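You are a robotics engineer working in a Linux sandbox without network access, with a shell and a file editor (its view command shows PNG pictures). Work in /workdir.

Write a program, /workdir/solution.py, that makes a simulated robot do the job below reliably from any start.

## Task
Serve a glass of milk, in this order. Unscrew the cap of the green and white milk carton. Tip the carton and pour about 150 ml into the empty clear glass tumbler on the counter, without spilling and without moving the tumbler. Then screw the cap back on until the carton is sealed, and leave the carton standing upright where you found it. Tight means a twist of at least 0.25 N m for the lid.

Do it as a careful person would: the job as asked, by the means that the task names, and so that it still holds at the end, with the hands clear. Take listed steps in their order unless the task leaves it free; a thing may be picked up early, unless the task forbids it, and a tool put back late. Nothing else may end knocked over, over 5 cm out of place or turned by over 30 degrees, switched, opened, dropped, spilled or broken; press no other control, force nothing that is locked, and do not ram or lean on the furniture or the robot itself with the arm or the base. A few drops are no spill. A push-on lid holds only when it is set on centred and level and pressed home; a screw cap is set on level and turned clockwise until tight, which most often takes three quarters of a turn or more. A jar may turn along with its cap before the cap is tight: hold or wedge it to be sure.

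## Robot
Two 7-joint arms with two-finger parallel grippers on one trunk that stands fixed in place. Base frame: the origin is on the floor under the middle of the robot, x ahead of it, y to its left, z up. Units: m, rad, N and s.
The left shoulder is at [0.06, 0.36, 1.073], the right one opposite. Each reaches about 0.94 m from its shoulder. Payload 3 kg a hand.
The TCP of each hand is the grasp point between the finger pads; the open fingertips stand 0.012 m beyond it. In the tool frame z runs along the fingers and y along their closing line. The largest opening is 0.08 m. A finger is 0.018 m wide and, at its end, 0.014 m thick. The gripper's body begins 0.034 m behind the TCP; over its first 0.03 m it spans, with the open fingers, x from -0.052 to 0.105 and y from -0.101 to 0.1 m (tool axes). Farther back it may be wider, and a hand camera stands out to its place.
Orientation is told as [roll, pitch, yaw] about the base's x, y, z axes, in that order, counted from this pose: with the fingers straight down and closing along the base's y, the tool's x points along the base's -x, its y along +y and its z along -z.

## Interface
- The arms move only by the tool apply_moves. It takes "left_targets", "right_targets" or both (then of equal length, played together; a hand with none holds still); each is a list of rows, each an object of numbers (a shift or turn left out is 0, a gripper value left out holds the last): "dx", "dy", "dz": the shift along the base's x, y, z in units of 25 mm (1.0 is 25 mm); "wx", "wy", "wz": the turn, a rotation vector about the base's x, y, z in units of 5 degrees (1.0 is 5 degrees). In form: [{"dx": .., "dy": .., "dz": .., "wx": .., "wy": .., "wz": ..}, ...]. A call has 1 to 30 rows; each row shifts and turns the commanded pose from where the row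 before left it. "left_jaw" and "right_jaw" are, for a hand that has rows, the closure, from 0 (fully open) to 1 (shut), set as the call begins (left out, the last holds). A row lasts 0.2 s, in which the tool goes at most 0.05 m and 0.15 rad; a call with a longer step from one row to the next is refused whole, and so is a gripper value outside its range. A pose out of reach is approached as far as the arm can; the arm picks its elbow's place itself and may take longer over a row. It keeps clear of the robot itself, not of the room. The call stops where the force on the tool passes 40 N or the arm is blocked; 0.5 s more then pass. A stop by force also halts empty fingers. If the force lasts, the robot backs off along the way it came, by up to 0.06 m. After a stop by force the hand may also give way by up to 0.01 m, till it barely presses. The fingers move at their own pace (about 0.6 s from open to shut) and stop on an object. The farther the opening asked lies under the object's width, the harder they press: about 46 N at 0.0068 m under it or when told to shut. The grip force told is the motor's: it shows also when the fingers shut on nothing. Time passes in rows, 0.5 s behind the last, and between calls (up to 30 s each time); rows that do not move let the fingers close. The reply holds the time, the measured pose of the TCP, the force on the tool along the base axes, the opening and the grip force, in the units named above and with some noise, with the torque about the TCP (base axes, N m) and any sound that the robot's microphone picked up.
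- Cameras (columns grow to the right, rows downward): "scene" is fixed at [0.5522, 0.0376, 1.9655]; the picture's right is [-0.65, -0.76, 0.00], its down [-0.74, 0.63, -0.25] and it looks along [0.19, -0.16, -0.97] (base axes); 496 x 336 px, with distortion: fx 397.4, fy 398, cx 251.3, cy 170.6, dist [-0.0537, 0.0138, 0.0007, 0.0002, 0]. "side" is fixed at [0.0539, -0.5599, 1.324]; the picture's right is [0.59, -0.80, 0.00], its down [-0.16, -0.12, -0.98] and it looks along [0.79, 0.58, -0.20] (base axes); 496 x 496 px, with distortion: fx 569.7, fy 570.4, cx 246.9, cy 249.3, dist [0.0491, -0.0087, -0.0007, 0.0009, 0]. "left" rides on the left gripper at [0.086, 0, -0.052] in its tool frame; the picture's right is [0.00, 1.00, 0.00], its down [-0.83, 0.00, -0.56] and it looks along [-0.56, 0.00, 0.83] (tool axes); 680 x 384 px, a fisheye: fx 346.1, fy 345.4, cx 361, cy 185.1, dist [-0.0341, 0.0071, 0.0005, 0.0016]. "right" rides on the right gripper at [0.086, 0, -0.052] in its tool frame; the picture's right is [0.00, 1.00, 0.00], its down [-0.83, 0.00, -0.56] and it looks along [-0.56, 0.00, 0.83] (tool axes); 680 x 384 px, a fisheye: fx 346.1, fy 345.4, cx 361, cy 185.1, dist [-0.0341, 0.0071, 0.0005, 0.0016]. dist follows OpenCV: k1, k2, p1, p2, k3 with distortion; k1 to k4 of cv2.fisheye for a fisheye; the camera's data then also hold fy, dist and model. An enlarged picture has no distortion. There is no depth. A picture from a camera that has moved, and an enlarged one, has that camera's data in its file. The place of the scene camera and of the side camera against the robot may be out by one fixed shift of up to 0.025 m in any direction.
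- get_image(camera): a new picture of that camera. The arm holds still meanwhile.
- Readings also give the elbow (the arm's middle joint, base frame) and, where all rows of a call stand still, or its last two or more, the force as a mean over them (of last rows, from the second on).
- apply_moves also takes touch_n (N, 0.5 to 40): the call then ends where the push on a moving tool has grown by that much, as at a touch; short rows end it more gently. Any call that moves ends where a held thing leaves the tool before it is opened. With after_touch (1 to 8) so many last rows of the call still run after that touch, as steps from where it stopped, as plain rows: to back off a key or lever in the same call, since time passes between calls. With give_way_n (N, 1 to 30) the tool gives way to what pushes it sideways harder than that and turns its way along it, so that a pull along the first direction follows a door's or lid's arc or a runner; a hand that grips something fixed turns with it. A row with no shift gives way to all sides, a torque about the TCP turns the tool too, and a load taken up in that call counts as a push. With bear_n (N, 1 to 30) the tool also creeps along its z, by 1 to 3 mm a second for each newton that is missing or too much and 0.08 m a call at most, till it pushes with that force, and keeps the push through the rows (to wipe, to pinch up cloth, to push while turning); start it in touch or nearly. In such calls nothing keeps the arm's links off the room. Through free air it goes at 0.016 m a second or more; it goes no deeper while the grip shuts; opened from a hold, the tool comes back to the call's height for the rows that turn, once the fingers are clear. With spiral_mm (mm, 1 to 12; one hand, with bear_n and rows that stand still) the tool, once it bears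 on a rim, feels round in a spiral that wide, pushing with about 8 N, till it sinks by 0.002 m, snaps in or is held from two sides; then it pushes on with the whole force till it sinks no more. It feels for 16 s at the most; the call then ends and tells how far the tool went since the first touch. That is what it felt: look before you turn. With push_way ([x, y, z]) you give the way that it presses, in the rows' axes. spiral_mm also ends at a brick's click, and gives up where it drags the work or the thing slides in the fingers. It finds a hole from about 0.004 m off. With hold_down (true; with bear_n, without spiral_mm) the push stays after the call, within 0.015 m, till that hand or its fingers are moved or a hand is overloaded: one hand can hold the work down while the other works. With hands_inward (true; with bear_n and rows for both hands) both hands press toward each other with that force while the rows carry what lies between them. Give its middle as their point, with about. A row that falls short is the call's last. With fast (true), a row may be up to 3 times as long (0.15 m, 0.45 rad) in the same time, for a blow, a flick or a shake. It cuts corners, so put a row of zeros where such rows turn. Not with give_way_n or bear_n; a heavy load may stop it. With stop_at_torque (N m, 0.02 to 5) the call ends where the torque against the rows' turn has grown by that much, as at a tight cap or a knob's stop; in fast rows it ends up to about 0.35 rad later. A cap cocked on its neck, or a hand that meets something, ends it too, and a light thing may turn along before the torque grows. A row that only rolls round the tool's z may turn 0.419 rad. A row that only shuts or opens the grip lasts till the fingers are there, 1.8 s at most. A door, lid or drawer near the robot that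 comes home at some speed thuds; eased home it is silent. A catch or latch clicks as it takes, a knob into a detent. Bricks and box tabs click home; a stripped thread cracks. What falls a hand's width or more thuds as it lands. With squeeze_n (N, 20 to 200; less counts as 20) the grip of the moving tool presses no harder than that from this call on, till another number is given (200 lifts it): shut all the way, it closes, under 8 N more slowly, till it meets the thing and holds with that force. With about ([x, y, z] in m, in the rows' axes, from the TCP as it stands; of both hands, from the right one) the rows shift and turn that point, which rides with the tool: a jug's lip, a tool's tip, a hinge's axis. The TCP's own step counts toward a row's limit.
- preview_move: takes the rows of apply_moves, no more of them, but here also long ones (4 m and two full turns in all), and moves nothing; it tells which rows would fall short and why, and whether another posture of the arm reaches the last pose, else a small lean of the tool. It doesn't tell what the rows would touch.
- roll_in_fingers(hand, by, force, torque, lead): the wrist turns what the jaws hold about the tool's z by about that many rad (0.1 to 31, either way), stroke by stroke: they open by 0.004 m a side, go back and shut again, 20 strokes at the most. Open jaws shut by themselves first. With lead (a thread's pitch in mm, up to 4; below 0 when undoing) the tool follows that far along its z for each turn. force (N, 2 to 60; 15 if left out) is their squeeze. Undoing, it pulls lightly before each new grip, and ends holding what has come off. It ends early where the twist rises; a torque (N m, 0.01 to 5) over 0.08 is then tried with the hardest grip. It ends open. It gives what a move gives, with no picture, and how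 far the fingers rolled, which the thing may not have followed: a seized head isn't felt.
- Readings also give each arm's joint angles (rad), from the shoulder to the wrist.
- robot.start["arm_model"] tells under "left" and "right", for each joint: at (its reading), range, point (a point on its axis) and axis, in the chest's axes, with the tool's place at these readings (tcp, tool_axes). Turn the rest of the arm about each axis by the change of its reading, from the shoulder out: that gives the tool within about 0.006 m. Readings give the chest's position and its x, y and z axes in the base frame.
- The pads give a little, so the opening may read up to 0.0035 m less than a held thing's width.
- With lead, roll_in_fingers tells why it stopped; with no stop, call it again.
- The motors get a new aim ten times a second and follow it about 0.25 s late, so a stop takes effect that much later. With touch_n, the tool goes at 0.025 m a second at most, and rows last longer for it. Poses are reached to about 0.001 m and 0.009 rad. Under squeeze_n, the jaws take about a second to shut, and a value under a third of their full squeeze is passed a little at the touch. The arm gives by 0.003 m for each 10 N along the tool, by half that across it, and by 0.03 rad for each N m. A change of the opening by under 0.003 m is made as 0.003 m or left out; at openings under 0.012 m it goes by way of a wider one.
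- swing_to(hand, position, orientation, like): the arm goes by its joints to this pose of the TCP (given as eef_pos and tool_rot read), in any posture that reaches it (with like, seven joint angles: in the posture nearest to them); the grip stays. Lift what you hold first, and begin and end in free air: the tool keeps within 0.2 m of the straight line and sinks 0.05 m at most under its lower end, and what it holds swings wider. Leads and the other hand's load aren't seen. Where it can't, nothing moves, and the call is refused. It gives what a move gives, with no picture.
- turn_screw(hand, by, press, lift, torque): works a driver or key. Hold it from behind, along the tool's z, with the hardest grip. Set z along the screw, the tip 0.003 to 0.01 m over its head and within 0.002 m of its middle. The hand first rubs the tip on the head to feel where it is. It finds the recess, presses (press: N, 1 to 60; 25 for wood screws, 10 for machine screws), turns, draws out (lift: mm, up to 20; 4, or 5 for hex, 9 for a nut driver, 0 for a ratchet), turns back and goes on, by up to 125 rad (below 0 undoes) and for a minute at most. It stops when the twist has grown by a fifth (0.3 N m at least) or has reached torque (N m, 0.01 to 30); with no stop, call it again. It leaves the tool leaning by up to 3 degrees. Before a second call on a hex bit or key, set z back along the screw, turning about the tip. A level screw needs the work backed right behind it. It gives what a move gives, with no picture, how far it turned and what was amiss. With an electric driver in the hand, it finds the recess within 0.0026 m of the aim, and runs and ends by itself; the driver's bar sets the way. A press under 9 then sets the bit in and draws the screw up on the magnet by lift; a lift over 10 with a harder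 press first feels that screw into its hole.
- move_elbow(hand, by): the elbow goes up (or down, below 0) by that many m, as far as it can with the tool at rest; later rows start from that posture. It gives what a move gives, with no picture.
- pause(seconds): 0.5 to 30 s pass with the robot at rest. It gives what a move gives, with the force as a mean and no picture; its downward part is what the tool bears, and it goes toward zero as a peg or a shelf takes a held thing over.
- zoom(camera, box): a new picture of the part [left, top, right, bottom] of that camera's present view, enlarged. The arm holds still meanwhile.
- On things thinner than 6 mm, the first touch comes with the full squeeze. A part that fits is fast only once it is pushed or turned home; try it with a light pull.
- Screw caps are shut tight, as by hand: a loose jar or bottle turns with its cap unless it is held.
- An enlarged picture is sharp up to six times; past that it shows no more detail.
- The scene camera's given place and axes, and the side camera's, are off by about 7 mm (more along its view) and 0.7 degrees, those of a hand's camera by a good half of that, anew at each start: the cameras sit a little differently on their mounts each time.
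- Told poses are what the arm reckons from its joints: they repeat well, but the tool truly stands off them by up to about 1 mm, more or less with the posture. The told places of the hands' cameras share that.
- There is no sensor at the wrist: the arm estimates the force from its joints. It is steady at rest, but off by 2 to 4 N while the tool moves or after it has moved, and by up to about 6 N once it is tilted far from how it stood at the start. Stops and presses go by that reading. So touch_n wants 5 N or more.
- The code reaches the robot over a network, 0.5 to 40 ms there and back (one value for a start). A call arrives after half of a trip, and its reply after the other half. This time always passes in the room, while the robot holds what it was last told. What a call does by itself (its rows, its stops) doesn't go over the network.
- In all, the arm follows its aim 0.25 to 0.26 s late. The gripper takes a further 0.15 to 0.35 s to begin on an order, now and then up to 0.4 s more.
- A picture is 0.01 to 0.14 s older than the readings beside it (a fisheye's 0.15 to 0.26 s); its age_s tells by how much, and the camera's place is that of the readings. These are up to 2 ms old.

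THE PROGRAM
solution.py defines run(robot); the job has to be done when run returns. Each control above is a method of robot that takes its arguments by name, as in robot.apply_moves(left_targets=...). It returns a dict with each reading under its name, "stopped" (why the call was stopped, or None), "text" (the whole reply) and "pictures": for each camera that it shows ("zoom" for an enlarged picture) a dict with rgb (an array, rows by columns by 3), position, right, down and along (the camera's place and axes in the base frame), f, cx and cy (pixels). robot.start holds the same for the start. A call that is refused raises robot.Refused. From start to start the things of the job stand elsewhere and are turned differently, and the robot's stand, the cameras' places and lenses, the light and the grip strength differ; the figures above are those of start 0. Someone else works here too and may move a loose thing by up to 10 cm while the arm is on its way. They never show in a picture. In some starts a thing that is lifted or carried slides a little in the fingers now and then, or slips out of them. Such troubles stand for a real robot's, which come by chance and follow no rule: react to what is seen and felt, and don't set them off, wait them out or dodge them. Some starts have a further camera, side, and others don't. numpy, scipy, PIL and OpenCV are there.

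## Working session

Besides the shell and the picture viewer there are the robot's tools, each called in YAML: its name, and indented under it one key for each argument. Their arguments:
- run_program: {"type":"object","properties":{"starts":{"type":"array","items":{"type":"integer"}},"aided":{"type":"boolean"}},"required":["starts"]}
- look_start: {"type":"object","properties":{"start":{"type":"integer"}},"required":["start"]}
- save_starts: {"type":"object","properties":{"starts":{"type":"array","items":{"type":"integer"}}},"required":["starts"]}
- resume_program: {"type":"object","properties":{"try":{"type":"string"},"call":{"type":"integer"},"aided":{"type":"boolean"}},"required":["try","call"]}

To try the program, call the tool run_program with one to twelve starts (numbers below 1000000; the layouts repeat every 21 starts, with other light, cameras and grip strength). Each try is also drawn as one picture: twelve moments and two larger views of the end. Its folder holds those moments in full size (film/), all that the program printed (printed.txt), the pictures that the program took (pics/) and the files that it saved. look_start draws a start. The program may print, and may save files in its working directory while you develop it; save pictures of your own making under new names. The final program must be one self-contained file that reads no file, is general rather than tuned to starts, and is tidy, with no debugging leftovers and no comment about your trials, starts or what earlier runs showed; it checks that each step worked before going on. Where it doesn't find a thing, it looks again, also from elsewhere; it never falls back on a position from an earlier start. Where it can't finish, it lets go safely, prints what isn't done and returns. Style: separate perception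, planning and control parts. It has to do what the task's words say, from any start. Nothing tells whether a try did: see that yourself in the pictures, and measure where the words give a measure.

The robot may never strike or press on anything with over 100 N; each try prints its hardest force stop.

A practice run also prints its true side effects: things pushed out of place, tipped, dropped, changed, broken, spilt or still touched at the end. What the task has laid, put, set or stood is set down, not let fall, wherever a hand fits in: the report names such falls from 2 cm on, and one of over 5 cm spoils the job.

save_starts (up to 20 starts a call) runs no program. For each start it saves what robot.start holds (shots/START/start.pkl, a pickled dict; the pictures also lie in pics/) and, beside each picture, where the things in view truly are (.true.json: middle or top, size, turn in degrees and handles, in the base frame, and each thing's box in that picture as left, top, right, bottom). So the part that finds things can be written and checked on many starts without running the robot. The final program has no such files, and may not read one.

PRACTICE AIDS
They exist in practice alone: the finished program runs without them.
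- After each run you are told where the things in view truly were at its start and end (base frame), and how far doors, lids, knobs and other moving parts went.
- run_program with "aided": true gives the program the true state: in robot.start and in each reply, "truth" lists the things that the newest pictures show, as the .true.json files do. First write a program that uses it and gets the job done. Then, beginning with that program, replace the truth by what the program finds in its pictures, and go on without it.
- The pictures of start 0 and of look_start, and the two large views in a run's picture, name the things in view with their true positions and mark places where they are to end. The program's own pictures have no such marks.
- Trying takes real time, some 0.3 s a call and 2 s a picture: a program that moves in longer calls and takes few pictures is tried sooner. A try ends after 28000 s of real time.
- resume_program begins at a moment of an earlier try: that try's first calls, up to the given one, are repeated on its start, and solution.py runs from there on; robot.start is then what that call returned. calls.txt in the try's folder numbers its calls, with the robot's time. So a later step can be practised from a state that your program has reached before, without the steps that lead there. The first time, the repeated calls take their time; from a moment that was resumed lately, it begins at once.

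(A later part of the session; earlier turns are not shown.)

View /workdir/v/a.png

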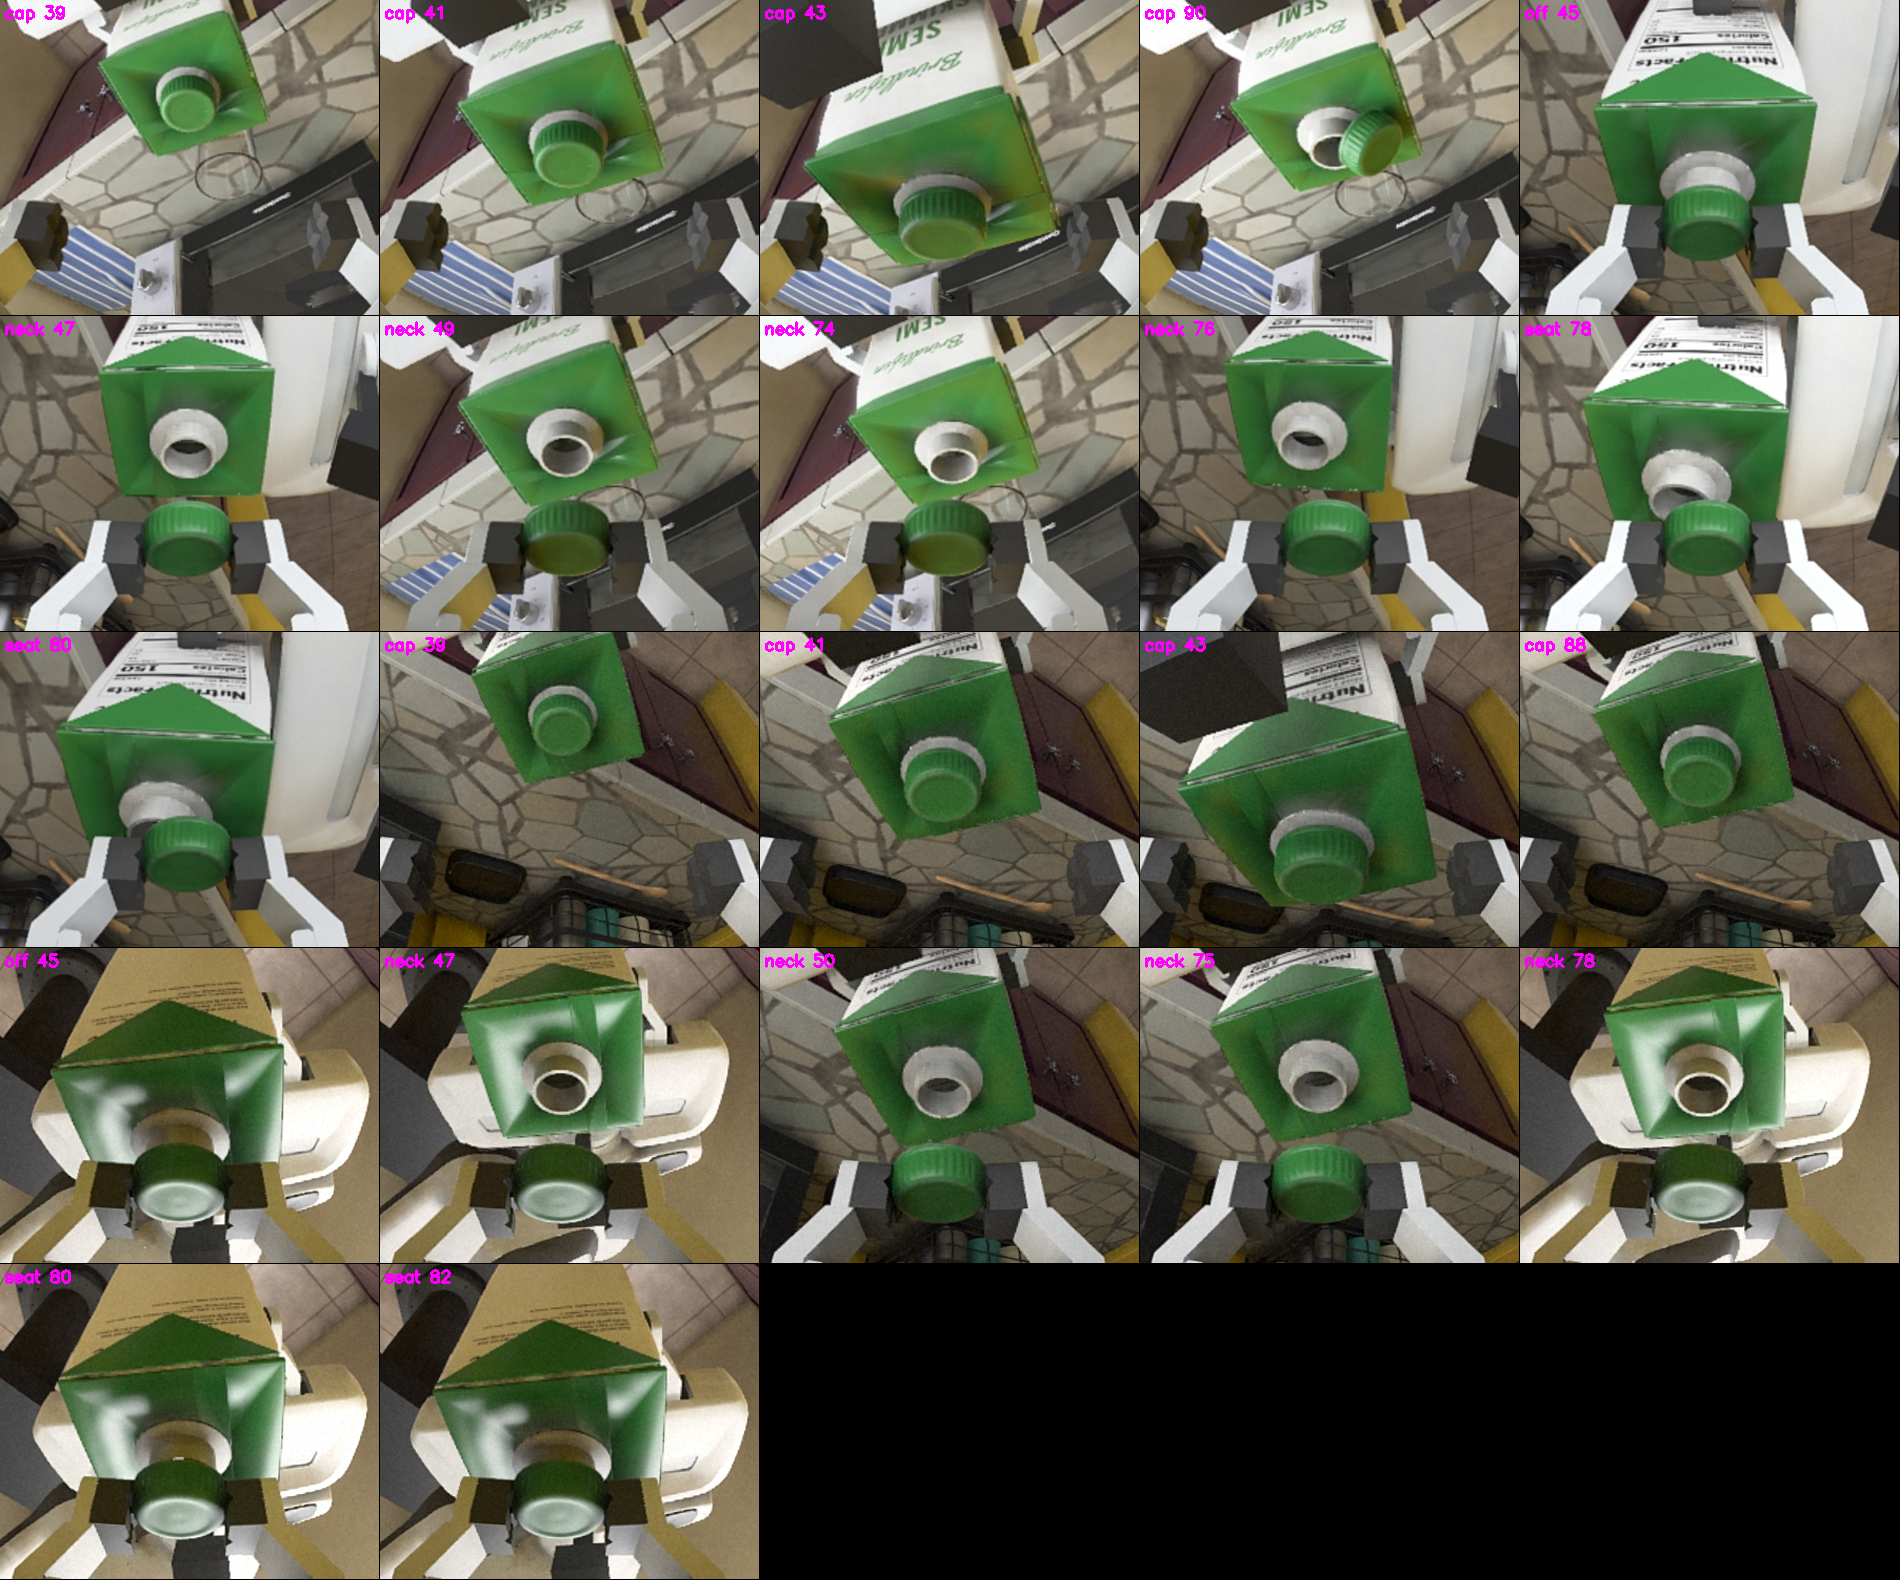

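```bash
cd /workdir && ls -la . src dev && cat src/a_head.py
```

```text
.:
total 68
drwxr-xr-x  9 agent agent  4096 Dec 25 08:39 .
drwxr-xr-x 22 root  root   4096 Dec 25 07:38 ..
drwxr-xr-x  2 agent agent  4096 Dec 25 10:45 dev
drwxr-xr-x  2 agent agent  4096 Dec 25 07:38 pics
drwxr-xr-x 22 agent agent  4096 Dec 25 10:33 runs
drwxr-xr-x 42 agent agent  4096 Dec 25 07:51 shots
-rw-r--r--  1 agent agent 29284 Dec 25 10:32 solution.py
drwxr-xr-x  2 agent agent  4096 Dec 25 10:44 src
drwxr-xr-x  3 agent agent  4096 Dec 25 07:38 start0
drwxr-xr-x  2 agent agent  4096 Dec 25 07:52 v

dev:
total 500
drwxr-xr-x 2 agent agent   4096 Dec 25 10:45 .
drwxr-xr-x 9 agent agent   4096 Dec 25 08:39 ..
-rw-r--r-- 1 agent agent   7301 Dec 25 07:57 base.py
-rw-r--r-- 1 agent agent 399024 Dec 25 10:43 cal.pkl
-rw-r--r-- 1 agent agent   2702 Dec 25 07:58 ctl.py
-rw-r--r-- 1 agent agent   1829 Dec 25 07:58 e1.py
-rw-r--r-- 1 agent agent   1622 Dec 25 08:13 e2.py
-rw-r--r-- 1 agent agent   8974 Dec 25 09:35 e3.py
-rw-r--r-- 1 agent agent   3026 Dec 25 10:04 hands.py
-rw-r--r-- 1 agent agent   2395 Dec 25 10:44 lib.py
-rw-r--r-- 1 agent agent   1484 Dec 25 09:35 log.py
-rw-r--r-- 1 agent agent    972 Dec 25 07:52 mont.py
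-rw-r--r-- 1 agent agent   1242 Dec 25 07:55 t1.py
-rw-r--r-- 1 agent agent    704 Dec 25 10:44 t10.py
-rw-r--r-- 1 agent agent    569 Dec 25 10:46 t11.py
-rw-r--r-- 1 agent agent   1360 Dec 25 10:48 t12.py
-rw-r--r-- 1 agent agent    932 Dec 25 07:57 t2.py
-rw-r--r-- 1 agent agent    727 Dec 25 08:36 t3.py
-rw-r--r-- 1 agent agent    949 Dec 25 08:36 t4.py
-rw-r--r-- 1 agent agent    656 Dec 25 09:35 t5.py
-rw-r--r-- 1 agent agent    797 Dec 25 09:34 t6.py
-rw-r--r-- 1 agent agent    692 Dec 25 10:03 t7.py
-rw-r--r-- 1 agent agent    214 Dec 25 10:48 t8.py
-rw-r--r-- 1 agent agent    461 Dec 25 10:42 t9.py
-rw-r--r-- 1 agent agent   1114 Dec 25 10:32 x1.py

src:
total 48
drwxr-xr-x 2 agent agent  4096 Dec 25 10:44 .
drwxr-xr-x 9 agent agent  4096 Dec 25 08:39 ..
-rw-r--r-- 1 agent agent  3255 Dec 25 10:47 a_head.py
-rw-r--r-- 1 agent agent 13850 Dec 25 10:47 b_see.py
-rw-r--r-- 1 agent agent 18775 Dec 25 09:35 c_plan.py
"""Serve a glass of milk with two arms.

One hand (the holder) takes the carton by its sides and keeps it to the end.  The other
(the helper) unscrews the cap, keeps it, watches the level in the glass through its
camera while the holder pours, and screws the cap on again.

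A pose is [x, y, z, yaw, pitch, spin]: from fingers straight down, the tool is pitched
forward, then turned about the vertical, and spun about its own z.
"""
import itertools
import warnings
from dataclasses import dataclass

import cv2
import numpy as np
from scipy import ndimage, optimize
from scipy.spatial.transform import Rotation

# The things of the job (m, ml, N m).
COUNTER_Z = 0.900
WORKTOP = (0.56, -0.50), (1.04, 0.50)   # corners of the region within reach that is searched
FREE_DEPTH = 0.165          # strip along the counter's front that no handle or knob reaches
APPLIANCE_DEPTH = 0.215     # from the counter's front to the appliances on it
APPLIANCE_TOP = 1.20
CARTON_SIDE = 0.068
CARTON_ROUNDING = 0.003
CARTON_HEIGHT = 0.2215
SHOULDER_HEIGHT = 0.219
NECK_HEIGHT = 0.233
NECK_RADIUS = 0.011
CAP_TOP = 0.236
CAP_RADIUS = 0.0135
THREAD_PITCH_MM = 3.0
GLASS_HEIGHT = 0.092
GLASS_RADIUS = 0.040
RIM_RADIUS = 0.039
WANTED_ML = 150.0
SEALED_TORQUE = 0.25

# The robot.
HANDS = ("left", "right")
SIDE = {"left": 1.0, "right": -1.0}
EYE_IN_TOOL = np.array([0.086, 0.0, -0.052])
EYE_LEAN = np.radians(34.1)
FINGERS_DOWN = np.diag([-1.0, 1.0, -1.0])
UP = np.array([0.0, 0.0, 1.0])


class Trouble(Exception):
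    """A step that could not be done."""


# ----------------------------------------------------------------------------- geometry

def unit(v):
    return v / np.linalg.norm(v, axis=-1, keepdims=True)


def heading(angle):
    angle = np.asarray(angle, float)
    return np.stack([np.cos(angle), np.sin(angle), np.zeros_like(angle)], -1)


def wrapped(angle, period=2 * np.pi):
    return (angle + period / 2) % period - period / 2


def turn(vector):
    return Rotation.from_rotvec(vector).as_matrix()


def turn_between(start, end):
    return Rotation.from_matrix(end @ np.swapaxes(start, -1, -2)).as_rotvec()


def nearest_rotation(matrix):
    u, _, vt = np.linalg.svd(matrix)
    return u @ vt


def pose_axes(pose):
    pose = np.asarray(pose, float)
    angles = pose[..., 3:].reshape(-1, 3) * [1, -1, -1]
    return (Rotation.from_euler("ZYZ", angles).as_matrix() @ FINGERS_DOWN).reshape(pose.shape[:-1] + (3, 3))


def in_base(pose, points):
    """Base-frame places of tool-frame points, for any number of poses."""
    pose = np.asarray(pose, float)
    return pose[..., None, :3] + np.atleast_2d(points) @ np.swapaxes(pose_axes(pose), -1, -2)


def shifted(pose, by):
    return np.asarray(pose, float) + np.concatenate([by, np.zeros(3)])


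def circle(centre, radius, count=48):
    return np.asarray(centre, float) + radius * heading(np.arange(count) * 2 * np.pi / count)


def between(waypoints, steps):
    """Poses along the legs of a path (or of a batch of paths), without its first pose."""
    waypoints = np.asarray(waypoints, float)
    share = np.arange(1, steps + 1)[:, None] / steps
    legs = waypoints[..., :-1, None, :] + share * np.diff(waypoints, axis=-2)[..., None, :]
    return legs.reshape(waypoints.shape[:-2] + (-1, 6))
```

```bash
cd /workdir && cat src/b_see.py
```

```text
# ----------------------------------------------------------------------------- perception

class View:
    """One picture with its camera; mount is the camera's shift and turn from its told place."""

    def __init__(self, picture, mount=np.zeros(6)):
        self.picture, self.mount = picture, mount
        self.rgb = np.asarray(picture["rgb"], np.float32)
        self.log = np.log(self.rgb + 12)
        self.grey = self.log.mean(2)
        axes = nearest_rotation(np.column_stack([picture["right"], picture["down"], picture["along"]]))
        self.position = np.asarray(picture["position"], float) + axes @ mount[:3]
        self.axes = axes @ turn(mount[3:])
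        self.focal = np.array([picture["f"], picture.get("fy", picture["f"])])
        self.centre = np.array([picture["cx"], picture["cy"]])
        self.dist = np.asarray(picture.get("dist", np.zeros(5)), float)
        self.fisheye = picture.get("model") == "fisheye"

    def project(self, points):
        x, y, z = np.moveaxis((points - self.position) @ self.axes, -1, 0)
        k = self.dist
        if self.fisheye:
            off = np.hypot(x, y) + 1e-12
            angle = np.arctan2(off, z)
            scale = angle * np.polyval([*k[3::-1], 1], angle ** 2) / off
            flat = x * scale, y * scale
        else:
            x, y = x / np.maximum(z, 1e-6), y / np.maximum(z, 1e-6)
            r2 = np.minimum(x * x + y * y, 2.0)
            scale = np.polyval([k[4], k[1], k[0], 1], r2)
            flat = (x * scale + 2 * k[2] * x * y + k[3] * (r2 + 2 * x * x),
                    y * scale + 2 * k[3] * x * y + k[2] * (r2 + 2 * y * y))
        return np.stack(flat, -1) * self.focal + self.centre

    def shows(self, pixels):
        inside = np.all((pixels > 2) & (pixels < np.array(self.grey.shape[::-1]) - 3), -1)
        return inside & (np.linalg.norm((pixels - self.centre) / self.focal, axis=-1) < 0.97)

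    def sample(self, image, points):
        """Values of one of this view's images at a table of points, and where they are in sight."""
        pixels = self.project(points).astype(np.float32)
        return cv2.remap(image, pixels, None, cv2.INTER_LINEAR), self.shows(pixels)


def level_grid(low, high, z, step):
    """Points of a level plane: rows go along x and columns along y."""
    x, y = np.meshgrid(np.arange(low[0], high[0], step), np.arange(low[1], high[1], step), indexing="ij")
    return np.stack([x, y, np.full_like(x, z)], -1)


def blur(image, sigma):
    return cv2.GaussianBlur(image, (0, 0), sigma)


def summit(scores):
    """Row and column of the highest score, to a fraction of a step; None if it is on the border."""
    row, column = np.unravel_index(np.argmax(scores), scores.shape)
    if not (0 < row < scores.shape[0] - 1 and 0 < column < scores.shape[1] - 1):
        return None
    lines = scores[row - 1:row + 2, column], scores[row, column - 1:column + 2]
    return np.array([row, column]) + [(a - c) / (2 * (a - 2 * b + c) - 1e-12) for a, b, c in lines]


def counter_pattern(view, grid):
    flat, seen = view.sample(view.grey, grid)
    return blur(flat, 0.7) - blur(flat, 6), seen


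def pattern_matches(views, reach):
    """Rows (view, view, place in the one, place in the other) of spots of the counter's pattern."""
    step, half = 0.0015, 14
    grid = level_grid(*WORKTOP, COUNTER_Z, step)
    patterns, seen = zip(*(counter_pattern(view, grid) for view in views))
    wide = half + int(reach / step)
    matches = []
    for row, column in itertools.product(*(range(wide, size - wide, 2 * half) for size in grid.shape[:2])):
        patch, window = (np.s_[row - k:row + k + 1, column - k:column + k + 1] for k in (half, wide))
        for a, b in itertools.combinations([k for k in range(len(views)) if seen[k][window].all()], 2):
            scores = cv2.matchTemplate(patterns[b][window], patterns[a][patch], cv2.TM_CCOEFF_NORMED)
            best = summit(scores)
            if best is not None and scores.max() > 0.75:
                place = grid[row, column]
                matches.append((a, b, place, place + step * np.append(best - wide + half, 0)))
    return matches


def calibrate(pictures):
    """Mounts of the hand cameras that make their pictures of the counter agree.

    pictures lists (hand, picture).  Returns the mounts, the corrected views and the spots that agree.
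    """
    count = len(pictures)
    spread = np.concatenate([np.tile([0.003] * 3 + [0.006] * 3, 2), np.tile([0.0005] * 3 + [0.001] * 3, count)])
    owner = np.kron(np.hstack([np.eye(2)[[HANDS.index(hand) for hand, _ in pictures]], np.eye(count)]), np.eye(6))
    owner = owner.reshape(count, 6, -1)
    errors = np.zeros(len(spread))
    corrected = lambda: [View(picture, part @ errors) for (_, picture), part in zip(pictures, owner)]

    def sensitivity(view, place):
        ray = place - view.position
        onto_counter = (np.eye(3) - np.outer(ray / ray[2], UP))[:2]
        return onto_counter @ np.hstack([view.axes, np.cross(view.axes.T, ray).T])

    for reach, scales in ((0.020, (0.008, 0.004, 0.002, 0.001, 0.001)), (0.006, (0.001, 0.0007, 0.0005, 0.0005))):
        views = corrected()
        matches = pattern_matches(views, reach)
        if len(matches) < 50:
            raise Trouble("the counter is not seen")
        slope = np.array([sensitivity(views[a], p) @ owner[a] - sensitivity(views[b], q) @ owner[b] for a, b, p, q in matches])
        wanted = np.array([(q - p)[:2] for _, _, p, q in matches]) + slope @ errors
        for scale in scales:
            miss = np.linalg.norm(slope @ errors - wanted, axis=1)
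            weight = np.repeat(1 / (scale ** 2 * (1 + (miss / scale) ** 2) ** 2), 2) / 4
            rows = slope.reshape(-1, len(errors))
            errors = np.linalg.solve(rows.T * weight @ rows + np.diag(spread ** -2), rows.T * weight @ wanted.ravel())
    spots = np.array([match[2] for match, off in zip(matches, miss) if off < 0.001])
    return dict(zip(HANDS, errors[:12].reshape(2, 6))), corrected(), spots


def edge_offsets(view, pixels, reach, thin):
    """For each stretch of an outline: its normal, how far along it an edge lies (px), and how clear that is."""
    along = unit(np.gradient(pixels, axis=1))
    normal = np.stack([-along[..., 1], along[..., 0]], -1)
    offsets = np.arange(-int(2 * reach) - 6, int(2 * reach) + 7) / 2
    places = (pixels[:, :, None] + offsets[:, None] * normal[:, :, None]).astype(np.float32)
    colours = cv2.remap(view.rgb, places.reshape(-1, len(offsets), 2), None, cv2.INTER_LINEAR, None, cv2.BORDER_REPLICATE)
    profile = colours.reshape(places.shape[:3] + (3,)).mean(1)
    change = np.linalg.norm(ndimage.gaussian_filter1d(profile, 2.0, axis=1, order=1 + thin), axis=2)
    change *= (5 + 10 * thin) / (np.linalg.norm(ndimage.gaussian_filter1d(profile, 4.0, axis=1), axis=2) + 40)
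    best = np.argmax((change * np.exp(-0.5 * (offsets / reach) ** 2))[:, 5:-5], 1) + 5
    rows = np.arange(len(best))
    for _ in range(2):
        best += np.argmax([change[rows, best + k] for k in (-1, 0, 1)], 0) - 1
    a, b, c = (change[rows, best + k] for k in (-1, 0, 1))
    peak = (b >= a) & (b >= c)
    return normal, offsets[best] + peak * (a - c) / (4 * (a - 2 * b + c) - 1e-9), peak * b / (b + 0.1)


def fit_outline(views, outline, guess, spread, reaches, thin=False):
    """Parameters that lay an outline onto the edges (or thin lines) in the views, and how well they do.

    outline(parameters, view) gives stretches of points and which of them face the camera.
    spread is the uncertainty of the guess and reaches are the distances (m) searched in turn.
    """
    guess, spread = np.array(guess, float), np.array(spread, float)
    change = np.zeros(len(guess))
    for reach in reaches:
        slopes, offsets, clear, scales = [], [], [], []
        for view in views:
            points, facing = outline(guess + change * spread, view)
            pixels = view.project(points)
            keep = facing & view.shows(pixels).all(1)
            if not keep.any():
                continue
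            scale = max(reach * view.focal[0] / np.linalg.norm(points[keep].mean((0, 1)) - view.position), 1.5)
            normal, offset, clearness = edge_offsets(view, pixels[keep], scale, thin)
            moved = [view.project(outline(guess + (change + 0.01 * e) * spread, view)[0][keep]) for e in np.eye(len(guess))]
            slopes.append(np.sum((moved - pixels[keep]) * normal, -1).mean(-1).T / 0.01)
            offsets.append(offset)
            clear.append(clearness)
            scales.append(np.full(len(offset), scale))
        if not slopes:
            return guess, 0.0
        slope, offset, clearness, scale = map(np.concatenate, (slopes, offsets, clear, scales))
        wanted = offset + slope @ change
        for tolerance in (scale, scale / 2, scale / 2, scale / 3, scale / 3):
            weight = clearness / (tolerance ** 2 * (1 + ((slope @ change - wanted) / tolerance) ** 2) ** 2)
            change = np.linalg.solve(slope.T * weight @ slope + np.eye(len(guess)), slope.T * weight @ wanted)
    return guess + change * spread, np.mean(clearness * (np.abs(slope @ change - wanted) < scale / 2))


def stretches(start, end, count):
    share = (np.arange(count)[:, None] + np.linspace(0.1, 0.9, 6)) / count
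    return start + share[..., None] * (end - start)


def arcs(centre, radius, count):
    return circle(centre, radius, 6 * count).reshape(count, 6, 3)


def carton_outline(parameters, view):
    """Edges of a carton that stands at x, y and yaw."""
    x, y, yaw = parameters[:3]
    half, rounding, top = parameters[3:] if len(parameters) > 3 else (CARTON_SIDE / 2, CARTON_ROUNDING, CARTON_HEIGHT)
    foot, parts, facing = np.array([x, y, COUNTER_Z]), [], []
    normals = heading(yaw + np.pi / 2 * np.arange(4))
    lit = normals @ (view.position - foot) > half
    above = view.position[2] > COUNTER_Z + top + 0.05
    for k, (normal, across) in enumerate(zip(normals, np.roll(normals, -1, 0))):
        corner = foot + (half - rounding) * (normal + across)
        aside = unit(np.cross(UP, corner - view.position))
        corner = corner + rounding * aside * np.sign(aside @ (normal + across))
        side = stretches(foot + half * normal - 0.027 * across, foot + half * normal + 0.027 * across, 3)
        parts += [stretches(corner + 0.01 * UP, corner + 0.2 * UP, 8), side + top * UP, side]
        facing += [lit[k] != lit[(k + 1) % 4]] * 8 + [above and not lit[k]] * 3 + [lit[k]] * 3
    return np.concatenate(parts), np.array(facing)


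def greenness(view):
    return np.clip((view.log[..., 1] - np.maximum(view.log[..., 0], view.log[..., 2]) - 0.08) / 0.15, 0, 1)


def find_carton(views):
    """x, y and yaw of the standing carton, from its green square top and then its edges; None if unseen."""
    step = 0.003
    grid = level_grid(*WORKTOP, COUNTER_Z + CARTON_HEIGHT, step)
    green, seen = map(np.array, zip(*(view.sample(greenness(view), grid) for view in views)))
    share = ((green * seen).sum(0) / np.maximum(seen.sum(0), len(views) / 4)).astype(np.float32) ** 2
    local = level_grid((-20 * step,) * 2, (20.5 * step,) * 2, 0, step)
    yaws, scores = np.radians(np.arange(-45, 45, 5)), []
    for yaw in yaws:
        out = np.abs(local @ heading([yaw, yaw + np.pi / 2]).T).max(-1) - CARTON_SIDE / 2
        inside, around = out < 0, (out > 0) & (out < 0.012)
        scores.append(cv2.filter2D(share, -1, inside / inside.sum() - around / around.sum()))
    k, row, column = np.unravel_index(np.argmax(scores), np.shape(scores))
    away = unit(grid[row, column, :2] - np.mean([view.position[:2] for view in views], 0))
    fits = [fit_outline(views, carton_outline, [*(grid[row, column, :2] + depth * away), yaws[k]], (0.015, 0.015, 0.15),
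                        (0.008, 0.008, 0.005, 0.003, 0.002)) for depth in (0, 0.012, 0.024, 0.036, 0.048)]
    place, quality = max(fits, key=lambda fit: fit[1])
    return place, quality


def find_edge(views, spots):
    """x of the counter's front: the step in brightness that lies just ahead of where its pattern ends."""
    step, front = 0.002, np.percentile(spots[:, 0], 5)
    grid = level_grid((front - 0.09, -0.3), (front + 0.04, 0.3), COUNTER_Z, step)
    slopes = []
    for view in views:
        flat, seen = view.sample(view.grey, grid)
        slopes.append(np.where(seen, flat, np.nan))
    slopes = np.array(slopes)
    return grid[:, 0, 0], slopes


def open_view(view, hidden):
    """1 where the picture is not covered by the body that has these corners."""
    mask = np.ones(view.grey.shape, np.float32)
    if hidden is not None:
        cv2.fillConvexPoly(mask, cv2.convexHull(view.project(hidden).astype(np.int32)), 0)
    return mask


def rim_scores(views, grid, hidden=None):
    """For each point of a grid at the height of the glass's rim: how well thin lines ring it."""
    step = grid[1, 0, 0] - grid[0, 0, 0]
    half = int(RIM_RADIUS / step) + 3
    x, y = np.mgrid[-half:half + 1, -half:half + 1] * step
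    ring = np.exp(-0.5 * ((np.hypot(x, y) - RIM_RADIUS) / 0.0012) ** 2)
    ring, double = ring / ring.sum(), 2 * np.arctan2(y, x)
    lines, cover = 0, 0
    for view in views:
        flat, seen = view.sample(view.grey, grid)
        seen = seen * view.sample(open_view(view, hidden), grid)[0]
        xx, xy, yy = (ndimage.gaussian_filter(flat, 0.0014 / step, order=order) for order in ((2, 0), (1, 1), (0, 2)))
        line = np.array([xx - yy, 2 * xy]) * POL(xx + yy)
        lines, cover = lines + seen * line / np.sqrt(np.sum(line ** 2, 0) + CAP ** 2), cover + seen
    around = lambda image, weights: cv2.filter2D(image, -1, weights, borderType=cv2.BORDER_CONSTANT)
    return ((around(lines[0], ring * np.cos(double)) + around(lines[1], ring * np.sin(double)))
            / np.sqrt(len(views) * (around(cover, ring) + 0.1 * len(views))))
```

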